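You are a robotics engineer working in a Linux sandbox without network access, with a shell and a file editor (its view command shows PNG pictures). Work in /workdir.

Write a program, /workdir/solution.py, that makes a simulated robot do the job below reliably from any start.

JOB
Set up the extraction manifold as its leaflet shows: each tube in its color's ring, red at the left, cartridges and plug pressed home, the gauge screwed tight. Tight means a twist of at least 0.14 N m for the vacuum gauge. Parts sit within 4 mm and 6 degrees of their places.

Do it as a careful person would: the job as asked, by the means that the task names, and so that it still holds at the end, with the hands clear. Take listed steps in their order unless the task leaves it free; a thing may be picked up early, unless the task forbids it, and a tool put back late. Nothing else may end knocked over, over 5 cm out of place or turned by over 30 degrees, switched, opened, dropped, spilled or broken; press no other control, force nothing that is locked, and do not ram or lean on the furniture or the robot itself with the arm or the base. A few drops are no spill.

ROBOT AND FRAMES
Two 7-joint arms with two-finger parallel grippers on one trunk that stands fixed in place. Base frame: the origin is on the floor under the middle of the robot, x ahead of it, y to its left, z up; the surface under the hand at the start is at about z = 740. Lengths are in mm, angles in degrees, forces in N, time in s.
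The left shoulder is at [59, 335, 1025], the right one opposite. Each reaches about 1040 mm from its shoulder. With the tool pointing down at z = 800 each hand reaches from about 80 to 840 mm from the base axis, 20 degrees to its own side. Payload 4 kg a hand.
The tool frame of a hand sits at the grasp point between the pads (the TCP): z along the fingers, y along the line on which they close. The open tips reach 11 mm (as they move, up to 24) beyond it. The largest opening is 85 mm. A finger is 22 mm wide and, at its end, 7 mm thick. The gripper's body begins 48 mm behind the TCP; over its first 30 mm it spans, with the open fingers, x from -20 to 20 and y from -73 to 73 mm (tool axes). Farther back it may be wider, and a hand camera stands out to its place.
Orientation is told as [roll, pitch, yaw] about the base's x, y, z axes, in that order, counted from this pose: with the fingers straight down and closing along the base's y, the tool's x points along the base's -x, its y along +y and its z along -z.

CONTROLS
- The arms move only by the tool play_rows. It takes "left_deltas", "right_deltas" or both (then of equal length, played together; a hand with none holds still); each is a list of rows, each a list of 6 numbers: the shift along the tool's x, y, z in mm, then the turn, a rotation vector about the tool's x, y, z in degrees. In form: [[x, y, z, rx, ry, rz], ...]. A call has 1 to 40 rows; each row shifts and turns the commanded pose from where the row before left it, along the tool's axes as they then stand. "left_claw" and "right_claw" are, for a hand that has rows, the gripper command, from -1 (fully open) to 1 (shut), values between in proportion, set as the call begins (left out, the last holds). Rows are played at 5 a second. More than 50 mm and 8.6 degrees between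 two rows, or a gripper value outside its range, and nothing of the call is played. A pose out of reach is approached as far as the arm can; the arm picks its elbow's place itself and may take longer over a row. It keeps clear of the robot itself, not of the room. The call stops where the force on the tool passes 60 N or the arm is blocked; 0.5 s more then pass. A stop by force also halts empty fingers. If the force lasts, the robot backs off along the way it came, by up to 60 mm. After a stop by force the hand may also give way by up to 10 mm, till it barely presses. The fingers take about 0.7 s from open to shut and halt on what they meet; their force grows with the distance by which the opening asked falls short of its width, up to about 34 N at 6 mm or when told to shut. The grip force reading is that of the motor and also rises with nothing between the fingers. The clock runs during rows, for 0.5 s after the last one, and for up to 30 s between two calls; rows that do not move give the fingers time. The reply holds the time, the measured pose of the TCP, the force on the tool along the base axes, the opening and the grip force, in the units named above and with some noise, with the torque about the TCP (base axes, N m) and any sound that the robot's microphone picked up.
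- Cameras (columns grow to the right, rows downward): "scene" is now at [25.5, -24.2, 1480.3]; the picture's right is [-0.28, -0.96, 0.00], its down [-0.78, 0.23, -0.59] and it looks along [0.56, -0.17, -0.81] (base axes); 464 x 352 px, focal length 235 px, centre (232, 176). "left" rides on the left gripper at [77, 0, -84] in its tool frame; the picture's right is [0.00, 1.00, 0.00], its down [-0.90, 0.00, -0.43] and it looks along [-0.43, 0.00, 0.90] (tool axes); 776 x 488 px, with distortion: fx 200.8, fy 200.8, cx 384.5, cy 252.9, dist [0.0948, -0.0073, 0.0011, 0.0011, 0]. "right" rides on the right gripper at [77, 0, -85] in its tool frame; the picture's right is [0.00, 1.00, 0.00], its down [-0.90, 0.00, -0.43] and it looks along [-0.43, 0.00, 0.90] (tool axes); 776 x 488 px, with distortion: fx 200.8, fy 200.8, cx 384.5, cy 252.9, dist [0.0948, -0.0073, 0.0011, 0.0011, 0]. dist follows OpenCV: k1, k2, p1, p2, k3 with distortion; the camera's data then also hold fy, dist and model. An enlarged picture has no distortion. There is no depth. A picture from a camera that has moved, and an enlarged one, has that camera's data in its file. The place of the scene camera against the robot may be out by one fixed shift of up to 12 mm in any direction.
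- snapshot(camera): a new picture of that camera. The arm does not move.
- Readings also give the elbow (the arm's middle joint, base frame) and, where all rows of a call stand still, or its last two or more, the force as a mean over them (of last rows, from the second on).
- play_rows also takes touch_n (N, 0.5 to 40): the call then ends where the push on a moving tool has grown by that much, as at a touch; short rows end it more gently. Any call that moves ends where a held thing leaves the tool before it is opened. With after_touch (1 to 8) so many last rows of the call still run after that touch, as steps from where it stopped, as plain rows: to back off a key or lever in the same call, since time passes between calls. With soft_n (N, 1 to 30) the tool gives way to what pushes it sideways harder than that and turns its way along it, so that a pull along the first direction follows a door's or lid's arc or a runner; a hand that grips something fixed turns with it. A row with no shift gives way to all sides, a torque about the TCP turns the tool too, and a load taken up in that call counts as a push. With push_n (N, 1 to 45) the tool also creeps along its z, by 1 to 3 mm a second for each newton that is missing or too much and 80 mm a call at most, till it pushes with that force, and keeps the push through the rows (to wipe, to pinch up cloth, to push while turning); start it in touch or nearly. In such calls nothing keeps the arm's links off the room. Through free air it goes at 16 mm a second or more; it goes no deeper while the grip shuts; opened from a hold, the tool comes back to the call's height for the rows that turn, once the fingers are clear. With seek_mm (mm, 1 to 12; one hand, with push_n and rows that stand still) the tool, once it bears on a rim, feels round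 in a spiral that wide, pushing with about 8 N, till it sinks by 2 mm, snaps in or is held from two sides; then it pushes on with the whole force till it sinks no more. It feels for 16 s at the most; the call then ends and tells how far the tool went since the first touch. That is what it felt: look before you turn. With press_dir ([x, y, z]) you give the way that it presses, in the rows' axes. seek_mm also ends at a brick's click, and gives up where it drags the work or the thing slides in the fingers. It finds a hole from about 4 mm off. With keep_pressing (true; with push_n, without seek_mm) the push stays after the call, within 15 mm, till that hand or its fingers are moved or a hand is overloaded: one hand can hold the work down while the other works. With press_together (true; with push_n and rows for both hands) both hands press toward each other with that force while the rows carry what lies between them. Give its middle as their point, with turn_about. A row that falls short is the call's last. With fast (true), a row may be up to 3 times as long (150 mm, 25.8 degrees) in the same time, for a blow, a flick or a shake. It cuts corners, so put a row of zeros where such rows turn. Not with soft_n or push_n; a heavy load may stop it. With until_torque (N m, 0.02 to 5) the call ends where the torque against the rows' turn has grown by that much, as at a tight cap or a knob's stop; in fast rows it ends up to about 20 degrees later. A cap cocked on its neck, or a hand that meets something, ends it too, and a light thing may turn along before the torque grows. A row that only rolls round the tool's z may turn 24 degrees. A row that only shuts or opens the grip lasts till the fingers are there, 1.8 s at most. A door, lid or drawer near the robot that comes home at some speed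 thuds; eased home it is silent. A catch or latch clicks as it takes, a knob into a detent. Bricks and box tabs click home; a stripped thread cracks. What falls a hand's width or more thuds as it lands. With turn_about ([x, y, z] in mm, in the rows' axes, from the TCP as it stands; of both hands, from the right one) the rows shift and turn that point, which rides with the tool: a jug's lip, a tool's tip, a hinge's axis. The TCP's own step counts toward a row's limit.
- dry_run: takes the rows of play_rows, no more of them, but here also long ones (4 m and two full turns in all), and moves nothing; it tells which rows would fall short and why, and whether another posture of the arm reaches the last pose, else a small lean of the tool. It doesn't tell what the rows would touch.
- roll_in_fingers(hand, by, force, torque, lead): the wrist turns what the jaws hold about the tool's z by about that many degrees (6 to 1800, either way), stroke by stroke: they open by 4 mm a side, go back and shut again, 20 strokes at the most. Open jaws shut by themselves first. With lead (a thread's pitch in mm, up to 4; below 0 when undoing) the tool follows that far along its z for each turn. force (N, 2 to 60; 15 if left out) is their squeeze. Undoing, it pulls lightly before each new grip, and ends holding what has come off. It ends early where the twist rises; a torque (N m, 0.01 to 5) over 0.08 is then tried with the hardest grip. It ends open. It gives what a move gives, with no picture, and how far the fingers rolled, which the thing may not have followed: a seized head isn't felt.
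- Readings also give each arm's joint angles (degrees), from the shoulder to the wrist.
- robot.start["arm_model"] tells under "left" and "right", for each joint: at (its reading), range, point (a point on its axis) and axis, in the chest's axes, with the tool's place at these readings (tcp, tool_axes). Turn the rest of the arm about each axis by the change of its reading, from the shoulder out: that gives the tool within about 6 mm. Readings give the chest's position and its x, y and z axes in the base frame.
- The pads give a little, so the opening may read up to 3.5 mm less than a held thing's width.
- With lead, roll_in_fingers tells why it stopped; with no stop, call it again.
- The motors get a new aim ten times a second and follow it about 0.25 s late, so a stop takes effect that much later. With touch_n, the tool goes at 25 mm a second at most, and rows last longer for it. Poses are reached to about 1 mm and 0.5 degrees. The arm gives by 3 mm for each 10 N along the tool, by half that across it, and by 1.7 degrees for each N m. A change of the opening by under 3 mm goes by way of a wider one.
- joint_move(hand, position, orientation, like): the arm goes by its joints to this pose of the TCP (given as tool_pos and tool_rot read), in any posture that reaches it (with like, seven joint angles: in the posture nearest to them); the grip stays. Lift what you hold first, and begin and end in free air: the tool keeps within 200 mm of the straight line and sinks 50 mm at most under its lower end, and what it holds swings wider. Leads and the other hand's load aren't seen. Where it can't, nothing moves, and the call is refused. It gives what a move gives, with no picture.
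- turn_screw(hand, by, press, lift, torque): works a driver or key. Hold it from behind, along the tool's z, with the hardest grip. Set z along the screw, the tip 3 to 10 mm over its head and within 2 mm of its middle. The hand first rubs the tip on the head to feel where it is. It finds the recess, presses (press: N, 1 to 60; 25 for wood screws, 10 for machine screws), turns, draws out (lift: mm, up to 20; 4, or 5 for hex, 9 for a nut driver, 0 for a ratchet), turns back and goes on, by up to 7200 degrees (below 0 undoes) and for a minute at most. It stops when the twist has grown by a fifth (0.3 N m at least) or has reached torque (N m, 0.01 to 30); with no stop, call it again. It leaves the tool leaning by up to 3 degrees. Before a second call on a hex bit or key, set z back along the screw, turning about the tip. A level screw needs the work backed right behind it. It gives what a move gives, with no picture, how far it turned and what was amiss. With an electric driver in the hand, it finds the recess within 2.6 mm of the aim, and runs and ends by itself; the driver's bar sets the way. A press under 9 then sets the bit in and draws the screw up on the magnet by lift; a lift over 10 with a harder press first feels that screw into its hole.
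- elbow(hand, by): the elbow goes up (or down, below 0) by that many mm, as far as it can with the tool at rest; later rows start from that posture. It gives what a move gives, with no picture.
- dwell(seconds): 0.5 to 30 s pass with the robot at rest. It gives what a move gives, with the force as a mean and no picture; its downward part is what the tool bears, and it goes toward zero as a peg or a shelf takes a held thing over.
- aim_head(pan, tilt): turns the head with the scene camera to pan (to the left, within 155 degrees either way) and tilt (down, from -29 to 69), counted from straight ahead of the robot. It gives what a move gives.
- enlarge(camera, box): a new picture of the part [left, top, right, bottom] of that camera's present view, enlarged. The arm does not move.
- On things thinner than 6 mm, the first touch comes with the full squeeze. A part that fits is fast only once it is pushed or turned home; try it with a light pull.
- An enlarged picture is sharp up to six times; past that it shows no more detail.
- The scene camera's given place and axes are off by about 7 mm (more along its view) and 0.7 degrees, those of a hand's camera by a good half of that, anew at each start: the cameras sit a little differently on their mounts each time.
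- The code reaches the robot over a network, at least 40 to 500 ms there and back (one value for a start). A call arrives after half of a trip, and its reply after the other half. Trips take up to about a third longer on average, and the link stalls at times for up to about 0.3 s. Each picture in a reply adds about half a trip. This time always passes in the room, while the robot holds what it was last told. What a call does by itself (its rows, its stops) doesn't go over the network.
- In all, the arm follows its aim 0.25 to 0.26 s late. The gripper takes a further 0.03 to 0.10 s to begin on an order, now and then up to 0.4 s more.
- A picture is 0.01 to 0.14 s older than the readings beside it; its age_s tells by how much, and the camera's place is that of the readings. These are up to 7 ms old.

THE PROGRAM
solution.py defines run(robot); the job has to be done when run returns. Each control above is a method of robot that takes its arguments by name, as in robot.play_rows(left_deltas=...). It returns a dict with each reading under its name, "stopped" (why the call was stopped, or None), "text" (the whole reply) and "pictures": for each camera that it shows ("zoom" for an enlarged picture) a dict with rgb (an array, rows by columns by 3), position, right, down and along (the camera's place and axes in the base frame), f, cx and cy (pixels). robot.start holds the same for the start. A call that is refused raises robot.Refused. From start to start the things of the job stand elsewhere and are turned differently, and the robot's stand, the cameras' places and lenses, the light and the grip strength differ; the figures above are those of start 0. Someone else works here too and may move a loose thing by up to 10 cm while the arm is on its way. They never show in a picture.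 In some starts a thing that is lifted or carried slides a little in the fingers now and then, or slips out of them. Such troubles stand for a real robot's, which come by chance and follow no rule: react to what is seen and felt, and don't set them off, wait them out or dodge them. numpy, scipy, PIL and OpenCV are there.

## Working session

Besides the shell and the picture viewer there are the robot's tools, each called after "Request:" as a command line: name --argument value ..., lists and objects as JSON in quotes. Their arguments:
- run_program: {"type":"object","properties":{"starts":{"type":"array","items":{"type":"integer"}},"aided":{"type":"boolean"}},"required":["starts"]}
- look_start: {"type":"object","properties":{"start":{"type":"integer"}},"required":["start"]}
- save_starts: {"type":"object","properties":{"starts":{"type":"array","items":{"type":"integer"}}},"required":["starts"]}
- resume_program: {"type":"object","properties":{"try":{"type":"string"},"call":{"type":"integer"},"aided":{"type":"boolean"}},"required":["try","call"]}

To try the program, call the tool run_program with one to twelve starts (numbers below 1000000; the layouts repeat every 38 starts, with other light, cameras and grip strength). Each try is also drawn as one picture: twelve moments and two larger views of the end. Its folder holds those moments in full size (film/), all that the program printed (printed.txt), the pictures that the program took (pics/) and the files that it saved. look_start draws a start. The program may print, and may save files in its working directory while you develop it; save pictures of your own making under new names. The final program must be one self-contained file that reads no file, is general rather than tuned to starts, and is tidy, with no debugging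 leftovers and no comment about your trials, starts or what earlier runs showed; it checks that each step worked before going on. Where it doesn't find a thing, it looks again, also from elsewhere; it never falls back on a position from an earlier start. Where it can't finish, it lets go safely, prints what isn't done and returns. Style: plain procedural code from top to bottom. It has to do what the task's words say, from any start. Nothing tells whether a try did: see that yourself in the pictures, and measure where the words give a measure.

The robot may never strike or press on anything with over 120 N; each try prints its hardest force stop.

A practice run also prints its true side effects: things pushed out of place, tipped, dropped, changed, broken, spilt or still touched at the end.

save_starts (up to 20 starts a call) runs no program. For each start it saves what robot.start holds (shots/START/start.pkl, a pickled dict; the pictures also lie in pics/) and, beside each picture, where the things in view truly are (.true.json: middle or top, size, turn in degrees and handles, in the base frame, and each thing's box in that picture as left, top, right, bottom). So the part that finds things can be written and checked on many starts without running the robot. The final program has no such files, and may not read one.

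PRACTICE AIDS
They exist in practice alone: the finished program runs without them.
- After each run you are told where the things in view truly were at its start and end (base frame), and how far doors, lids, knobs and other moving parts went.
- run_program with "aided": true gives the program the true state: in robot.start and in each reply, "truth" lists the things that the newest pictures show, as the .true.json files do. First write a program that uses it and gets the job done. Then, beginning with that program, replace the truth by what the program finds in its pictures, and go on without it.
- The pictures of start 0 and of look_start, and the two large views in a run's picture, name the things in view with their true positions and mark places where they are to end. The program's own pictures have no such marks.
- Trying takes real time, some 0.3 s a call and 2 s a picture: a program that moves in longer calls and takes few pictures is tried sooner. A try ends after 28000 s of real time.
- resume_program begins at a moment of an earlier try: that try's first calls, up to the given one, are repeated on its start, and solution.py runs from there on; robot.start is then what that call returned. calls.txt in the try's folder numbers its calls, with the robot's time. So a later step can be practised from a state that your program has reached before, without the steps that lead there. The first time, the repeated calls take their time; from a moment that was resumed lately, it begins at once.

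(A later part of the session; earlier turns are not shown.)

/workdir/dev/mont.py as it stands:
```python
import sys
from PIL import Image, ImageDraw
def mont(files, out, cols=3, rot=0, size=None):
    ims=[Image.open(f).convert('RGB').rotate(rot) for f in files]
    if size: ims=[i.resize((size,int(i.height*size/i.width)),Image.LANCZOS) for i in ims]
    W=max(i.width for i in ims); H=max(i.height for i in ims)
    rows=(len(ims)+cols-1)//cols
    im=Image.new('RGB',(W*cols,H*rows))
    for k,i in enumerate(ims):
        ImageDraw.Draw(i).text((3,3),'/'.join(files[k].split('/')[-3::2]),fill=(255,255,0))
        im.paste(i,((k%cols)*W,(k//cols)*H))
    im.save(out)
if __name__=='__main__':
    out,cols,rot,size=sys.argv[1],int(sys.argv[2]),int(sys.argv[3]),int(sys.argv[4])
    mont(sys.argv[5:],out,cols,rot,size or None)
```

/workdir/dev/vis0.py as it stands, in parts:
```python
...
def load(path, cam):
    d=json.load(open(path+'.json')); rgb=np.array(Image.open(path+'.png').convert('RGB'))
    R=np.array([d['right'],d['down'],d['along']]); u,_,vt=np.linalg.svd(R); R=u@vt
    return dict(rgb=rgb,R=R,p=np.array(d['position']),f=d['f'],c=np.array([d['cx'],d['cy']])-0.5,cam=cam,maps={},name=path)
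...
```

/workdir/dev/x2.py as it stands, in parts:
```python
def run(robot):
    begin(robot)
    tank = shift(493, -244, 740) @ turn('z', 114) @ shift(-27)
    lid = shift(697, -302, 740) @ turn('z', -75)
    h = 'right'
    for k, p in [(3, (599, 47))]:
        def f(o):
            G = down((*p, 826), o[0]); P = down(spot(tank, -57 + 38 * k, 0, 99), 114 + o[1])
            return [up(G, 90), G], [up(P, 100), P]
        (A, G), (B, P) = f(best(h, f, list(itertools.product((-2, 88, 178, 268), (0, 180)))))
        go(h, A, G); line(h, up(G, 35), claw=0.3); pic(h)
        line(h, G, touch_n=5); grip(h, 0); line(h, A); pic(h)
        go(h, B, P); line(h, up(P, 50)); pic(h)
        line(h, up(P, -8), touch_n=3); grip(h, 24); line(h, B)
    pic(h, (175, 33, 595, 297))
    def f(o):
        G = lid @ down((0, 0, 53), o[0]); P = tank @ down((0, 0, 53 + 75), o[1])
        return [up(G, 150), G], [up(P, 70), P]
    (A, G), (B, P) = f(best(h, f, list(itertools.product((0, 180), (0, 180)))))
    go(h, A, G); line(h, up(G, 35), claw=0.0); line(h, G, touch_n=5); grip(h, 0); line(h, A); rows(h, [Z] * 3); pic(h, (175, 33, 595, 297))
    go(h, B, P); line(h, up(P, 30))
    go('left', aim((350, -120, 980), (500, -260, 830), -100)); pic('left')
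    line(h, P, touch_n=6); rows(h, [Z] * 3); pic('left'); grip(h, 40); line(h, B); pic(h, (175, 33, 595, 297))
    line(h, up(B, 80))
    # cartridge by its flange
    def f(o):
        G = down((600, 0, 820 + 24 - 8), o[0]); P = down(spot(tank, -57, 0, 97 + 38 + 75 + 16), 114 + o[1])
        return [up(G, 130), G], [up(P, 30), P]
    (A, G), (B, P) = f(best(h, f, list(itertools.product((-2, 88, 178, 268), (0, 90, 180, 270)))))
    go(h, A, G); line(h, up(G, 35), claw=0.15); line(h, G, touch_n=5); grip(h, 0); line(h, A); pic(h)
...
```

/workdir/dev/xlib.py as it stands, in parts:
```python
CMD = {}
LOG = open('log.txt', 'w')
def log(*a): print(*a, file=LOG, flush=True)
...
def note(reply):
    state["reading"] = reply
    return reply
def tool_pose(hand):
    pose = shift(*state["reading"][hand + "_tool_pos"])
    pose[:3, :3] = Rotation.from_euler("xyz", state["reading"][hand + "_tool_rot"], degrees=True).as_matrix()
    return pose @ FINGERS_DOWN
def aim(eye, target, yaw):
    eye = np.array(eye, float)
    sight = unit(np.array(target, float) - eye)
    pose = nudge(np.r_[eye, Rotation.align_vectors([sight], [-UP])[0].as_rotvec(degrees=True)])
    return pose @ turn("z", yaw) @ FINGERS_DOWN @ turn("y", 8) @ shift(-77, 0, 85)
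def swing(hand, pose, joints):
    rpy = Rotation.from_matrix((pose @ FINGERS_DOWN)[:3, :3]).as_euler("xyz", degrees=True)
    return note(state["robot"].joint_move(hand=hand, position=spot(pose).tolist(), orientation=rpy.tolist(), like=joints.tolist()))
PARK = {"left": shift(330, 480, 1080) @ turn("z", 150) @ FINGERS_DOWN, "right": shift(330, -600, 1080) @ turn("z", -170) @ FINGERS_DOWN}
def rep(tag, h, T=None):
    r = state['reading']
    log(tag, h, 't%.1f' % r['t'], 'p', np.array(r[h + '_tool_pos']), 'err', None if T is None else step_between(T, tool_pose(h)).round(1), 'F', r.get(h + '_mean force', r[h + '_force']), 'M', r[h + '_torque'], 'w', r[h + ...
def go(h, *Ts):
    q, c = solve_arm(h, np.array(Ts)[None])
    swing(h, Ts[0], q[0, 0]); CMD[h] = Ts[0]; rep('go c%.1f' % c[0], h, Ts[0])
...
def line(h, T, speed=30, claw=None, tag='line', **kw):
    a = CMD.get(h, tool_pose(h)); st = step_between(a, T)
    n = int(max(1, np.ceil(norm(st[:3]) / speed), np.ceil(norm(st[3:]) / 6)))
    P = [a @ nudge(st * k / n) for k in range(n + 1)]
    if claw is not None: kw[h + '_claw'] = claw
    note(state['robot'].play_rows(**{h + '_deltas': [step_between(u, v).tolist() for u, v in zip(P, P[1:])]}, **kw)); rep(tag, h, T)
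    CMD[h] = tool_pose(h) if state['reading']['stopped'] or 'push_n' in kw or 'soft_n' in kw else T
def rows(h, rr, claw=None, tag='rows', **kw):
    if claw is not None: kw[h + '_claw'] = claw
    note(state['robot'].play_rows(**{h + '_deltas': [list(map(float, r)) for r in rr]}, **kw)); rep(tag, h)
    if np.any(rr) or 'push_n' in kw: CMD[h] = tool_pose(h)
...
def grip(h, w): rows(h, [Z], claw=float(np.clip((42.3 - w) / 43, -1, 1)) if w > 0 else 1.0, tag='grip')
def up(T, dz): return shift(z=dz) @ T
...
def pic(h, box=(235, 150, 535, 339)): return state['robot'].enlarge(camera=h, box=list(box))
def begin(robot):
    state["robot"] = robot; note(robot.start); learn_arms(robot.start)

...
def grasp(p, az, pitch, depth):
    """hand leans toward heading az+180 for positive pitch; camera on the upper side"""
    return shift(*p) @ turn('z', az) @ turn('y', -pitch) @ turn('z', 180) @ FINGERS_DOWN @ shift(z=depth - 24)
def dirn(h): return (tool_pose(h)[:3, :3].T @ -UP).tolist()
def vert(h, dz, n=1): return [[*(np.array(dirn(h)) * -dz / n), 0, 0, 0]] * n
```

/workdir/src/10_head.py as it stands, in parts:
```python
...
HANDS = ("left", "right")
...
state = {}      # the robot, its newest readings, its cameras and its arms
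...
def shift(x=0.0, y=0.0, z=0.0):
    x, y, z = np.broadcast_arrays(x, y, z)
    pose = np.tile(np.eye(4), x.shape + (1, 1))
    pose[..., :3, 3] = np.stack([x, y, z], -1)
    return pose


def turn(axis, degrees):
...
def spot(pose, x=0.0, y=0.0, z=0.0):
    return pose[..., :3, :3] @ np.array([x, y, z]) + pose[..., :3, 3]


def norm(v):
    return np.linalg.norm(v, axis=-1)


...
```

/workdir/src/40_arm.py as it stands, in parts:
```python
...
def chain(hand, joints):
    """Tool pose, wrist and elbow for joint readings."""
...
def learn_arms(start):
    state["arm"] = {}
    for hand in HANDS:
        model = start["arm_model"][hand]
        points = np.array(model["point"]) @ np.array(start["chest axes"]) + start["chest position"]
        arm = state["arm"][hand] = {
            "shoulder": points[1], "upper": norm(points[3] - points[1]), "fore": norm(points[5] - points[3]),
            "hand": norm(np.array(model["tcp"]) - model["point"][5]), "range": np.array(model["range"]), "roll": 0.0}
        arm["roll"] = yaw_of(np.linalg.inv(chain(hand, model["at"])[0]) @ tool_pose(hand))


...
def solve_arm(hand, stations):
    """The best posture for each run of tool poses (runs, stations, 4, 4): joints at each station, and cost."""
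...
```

View /workdir/pics/a.png

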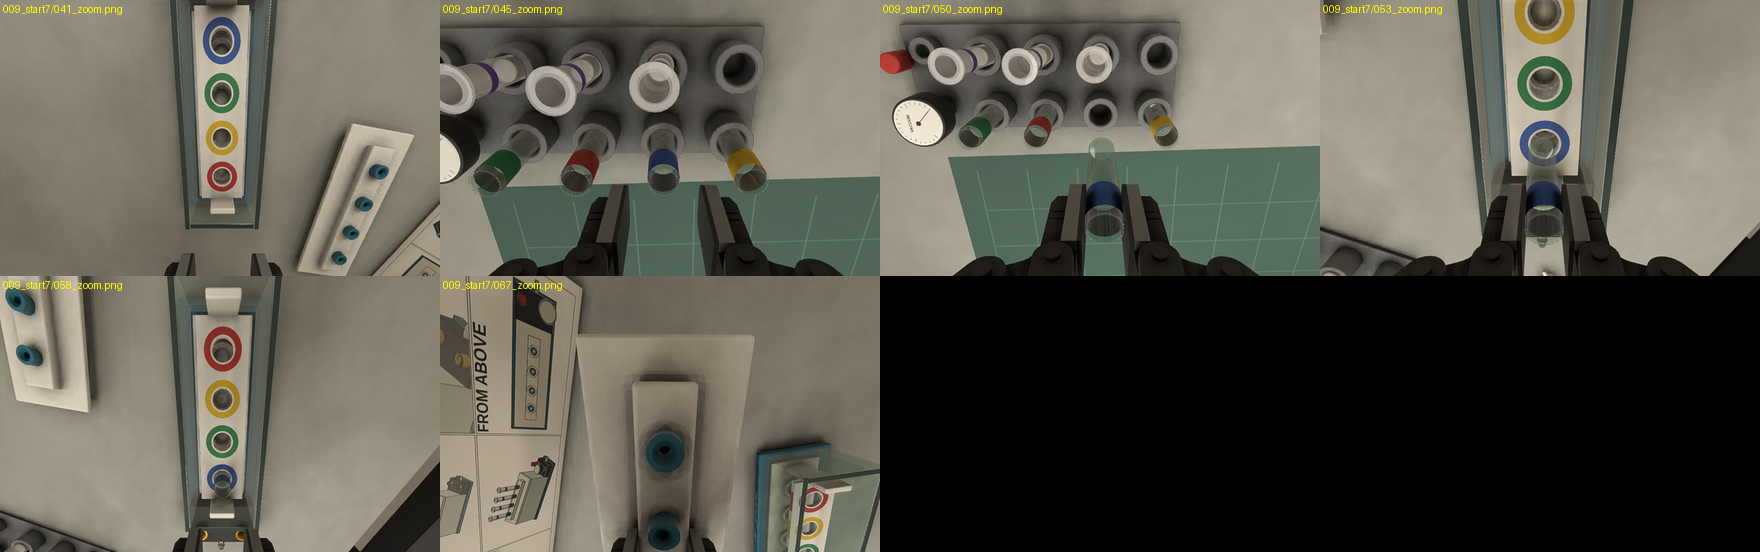

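```bash
cd /workdir && tail -2 runs/009_start7/calls.txt; python - <<'EOF'
s=open('dev/x2.py').read()
i=s.index("    for k, p in [(3"); j=s.index("    go('left', aim(")
s=s[:i]+"    B = tool_pose(h); P = up(B, -30); B = up(B, 40)\n"+s[j:]
s=s.replace("go('left', aim((350, -120, 980), (500, -260, 830), -100)); pic('left')","""for eye in ((330, 0, 930), (330, 60, 960), (350, 120, 1000)):
        try:
            go('left', aim(eye, (510, -280, 870), -70)); break
        except robot.Refused: log('refused', eye)
    SIDE = (325, 150, 445, 226)
    pic('left', SIDE)""").replace("pic('left')","pic('left', SIDE)")
open('dev/x2.py','w').write(s)
EOF
cat src/10_head.py src/40_arm.py dev/xlib.py dev/x2.py > solution.py
```

```text
54 91.6 s joint_move
55 92.5 s play_rows
```

Request:
resume_program --try "009_start7" --call 55

```text
start 7: the program ran to its end; ended at 147 s after 31 calls; force stops 0; side effects: spe cartridge1 is still touched; picture: runs/010_start7/film.png
truly, at the start (base frame, mm): glass manifold tank middle [493.0, -244.0, 788.0], turned 114.0 degrees; tube rack middle [666.0, -502.0, 780.0], turned -17.0 degrees; manifold lid middle [697.0, -302.0, 767.0], turned -75.0 degrees; red collection tube middle [643.0, 46.0, 782.0], turned -92.0 degrees; yellow collection tube middle [555.0, 48.0, 782.0], turned -92.0 degrees; green collection tube middle [687.0, 45.0, 782.0], turned -92.0 degrees; blue collection tube middle [599.0, 47.0, 782.0], turned -92.0 degrees; extraction cartridge middle [385.0, -35.0, 749.0], turned -139.0 degrees; extraction cartridge middle [600.0, 0.0, 782.0], turned -92.0 degrees; extraction cartridge middle [644.0, 0.0, 782.0], turned -92.0 degrees; extraction cartridge middle [688.0, -2.0, 782.0],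 turned -92.0 degrees; vacuum gauge middle [737.0, 43.0, 770.0], turned -92.0 degrees; vent plug middle [755.0, 1.0, 759.0], turned -79.0 degrees; parts holder middle [647.0, 22.0, 756.0], turned -92.0 degrees; cover nut middle [625.0, -722.0, 847.0], turned -90.0 degrees; manifold leaflet middle [917.0, -240.0, 873.0], turned -91.0 degrees
truly, at the end (base frame, mm): glass manifold tank middle [493.0, -244.0, 788.0], turned 114.0 degrees; tube rack middle [504.0, -268.0, 794.0], turned 114.0 degrees; manifold lid middle [503.0, -269.0, 844.0], turned -66.0 degrees; red collection tube middle [643.0, 46.0, 782.0], turned -92.0 degrees; yellow collection tube middle [555.0, 48.0, 782.0], turned -92.0 degrees; green collection tube middle [687.0, 45.0, 782.0], turned -92.0 degrees; extraction cartridge middle [385.0, -35.0, 749.0], turned -139.0 degrees; extraction cartridge middle [526.0, -321.0, 898.0], turned 115.0 degrees; extraction cartridge middle [644.0, 0.0, 782.0], turned -92.0 degrees; extraction cartridge middle [688.0, -2.0, 782.0], turned -92.0 degrees; vacuum gauge middle [737.0, 43.0, 770.0], turned -92.0 degrees; parts holder middle [646.0, 22.0, 756.0], turned -92.0 degrees; manifold leaflet middle [917.0, -240.0, 873.0], turned -91.0 degrees; cover nut middle [625.0, -722.0, 847.0], turned -90.0 degrees
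```

```bash
cd /workdir && d=$(ls -d runs/*_start7 | tail -1); cat $d/log.txt | cut -c1-260 | sed 's/err None//' | tail -42; python dev/mont.py pics/a.png 4 0 440 $d/pics/*_zoom.png
```

```text
go cinf left t103.2 p [374.2 -95.7 974.9] err [ 0.1 -0.4 -0.1  0.2 -0.   0. ] F [-0.1, 0.1, 0.3] M [0.03, -0.03, 0.0] w 85.3 0.0  []
line right t105.4 p [ 503.  -269.3  870.3] err [ 0.6  1.  -2.1 -0.1  0.  -0.1] F [-0.1, 0.6, 0.7] M [-0.23, -0.1, -0.02] w 26.0 20.4 stopped in row 1 (right hand): the force on the tool changed []
rows right t106.6 p [ 503.1 -269.3  870.3]  F [-0.04, 0.0, 0.12] M [0.08, 0.06, 0.02] w 26.0 20.9  []
grip right t107.6 p [ 503.1 -269.4  870.4]  F [0.09, -0.1, -0.07] M [-0.01, 0.01, -0.01] w 40.4 0.0  []
line right t108.8 p [ 503.7 -268.8  938.3] err [ 0.5  0.2 -0.1  0.3  0.1 -0.2] F [0.7, 0.8, -1.1] M [-0.01, 0.02, 0.02] w 40.4 0.0  []
line right t110.1 p [ 504.6 -267.9 1019.3] err [-0.  -1.  -1.1  0.4  0.1 -0.2] F [-0.2, -0.8, 0.4] M [0.0, -0.03, 0.0] w 40.4 0.1  []
go c0.0 right t120.5 p [600.1  -0.  965.9] err [-0.1  0.   0.1  0.1  0.2  0.2] F [0.7, -0.6, -0.4] M [0.01, 0.0, 0.0] w 40.4 0.2  []
line right t121.9 p [600.   -0.3 871. ] err [-0.  -0.3  0.   0.2  0.2  0.3] F [0.4, 0.5, -0.7] M [-0.01, -0.03, 0.01] w 36.7 0.1  []
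line right t123.9 p [600.5  -0.1 836.2] err [-0.5 -0.1 -0.2  0.1  0.2  0.2] F [-0.5, -0.7, -0.9] M [0.0, -0.01, 0.03] w 36.7 0.1  []
grip right t124.9 p [600.6  -0.2 836.1]  F [0.09, -0.11, 0.23] M [0.03, 0.02, 0.02] w 21.6 21.0  []
line right t126.4 p [600.1   0.  966.7] err [-0.1  0.  -0.7  0.1  0.2  0.2] F [1.4, -0.4, -0.2] M [-0.02, 0.04, 0.0] w 21.6 20.6  []
go c0.0 right t134.4 p [ 527.4 -320.8  996.2] err [ 0.2  0.2 -0.2 -0.2 -0.2 -0.2] F [0.3, -0.5, 0.4] M [0.01, -0.02, 0.02] w 21.6 21.1  []
line right t135.2 p [ 526.9 -320.4  971.1] err [-0.1 -0.4  0.9  0.1  0.1 -0.2] F [0.9, -0.9, -0.3] M [0.0, -0.04, 0.0] w 21.6 21.6  []
line right t136.8 p [ 527.  -320.3  960. ] err [  0.   -0.5 -19.    0.2  -0.   -0.2] F [0.4, 0.2, -0.7] M [0.03, 0.0, 0.0] w 21.6 20.8 stopped in row 2 (right hand): the force on the tool changed []
push4 right t138.5 p [ 527.3 -320.2  959.4]  F [-0.27, 0.13, 2.95] M [-0.03, 0.07, 0.02] w 21.6 20.5  []
t: 138.5
push8 right t140.1 p [ 527.1 -320.3  957.5]  F [-0.81, 0.52, 5.98] M [0.07, 0.07, -0.02] w 21.6 21.1  []
t: 140.1
push12 right t141.7 p [ 528.2 -319.9  952. ]  F [-0.4, 0.53, 7.63] M [0.05, -0.04, 0.0] w 21.6 20.8  ['heard: snap']
t: 141.7
push16 right t143.2 p [ 528.8 -320.   951.3]  F [-0.3, -0.21, 14.24] M [-0.03, 0.0, 0.03] w 21.6 21.1  []
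t: 143.2
push22 right t144.8 p [ 528.7 -319.5  945.6]  F [-0.1, -0.14, 16.85] M [0.0, 0.0, 0.0] w 20.8 20.6  []
t: 144.8
pull right t146.1 p [ 528.4 -320.3  945.7]  F [0.4, -0.3, 1.2] M [0.04, 0.02, -0.02] w 20.8 20.7 stopped in row 2 (right hand): the force on the tool changed []
rows right t147.2 p [ 526.9 -320.4  945.6]  F [0.41, 0.73, 0.24] M [0.06, 0.04, -0.01] w 20.8 21.0  []
```

View /workdir/pics/a.png

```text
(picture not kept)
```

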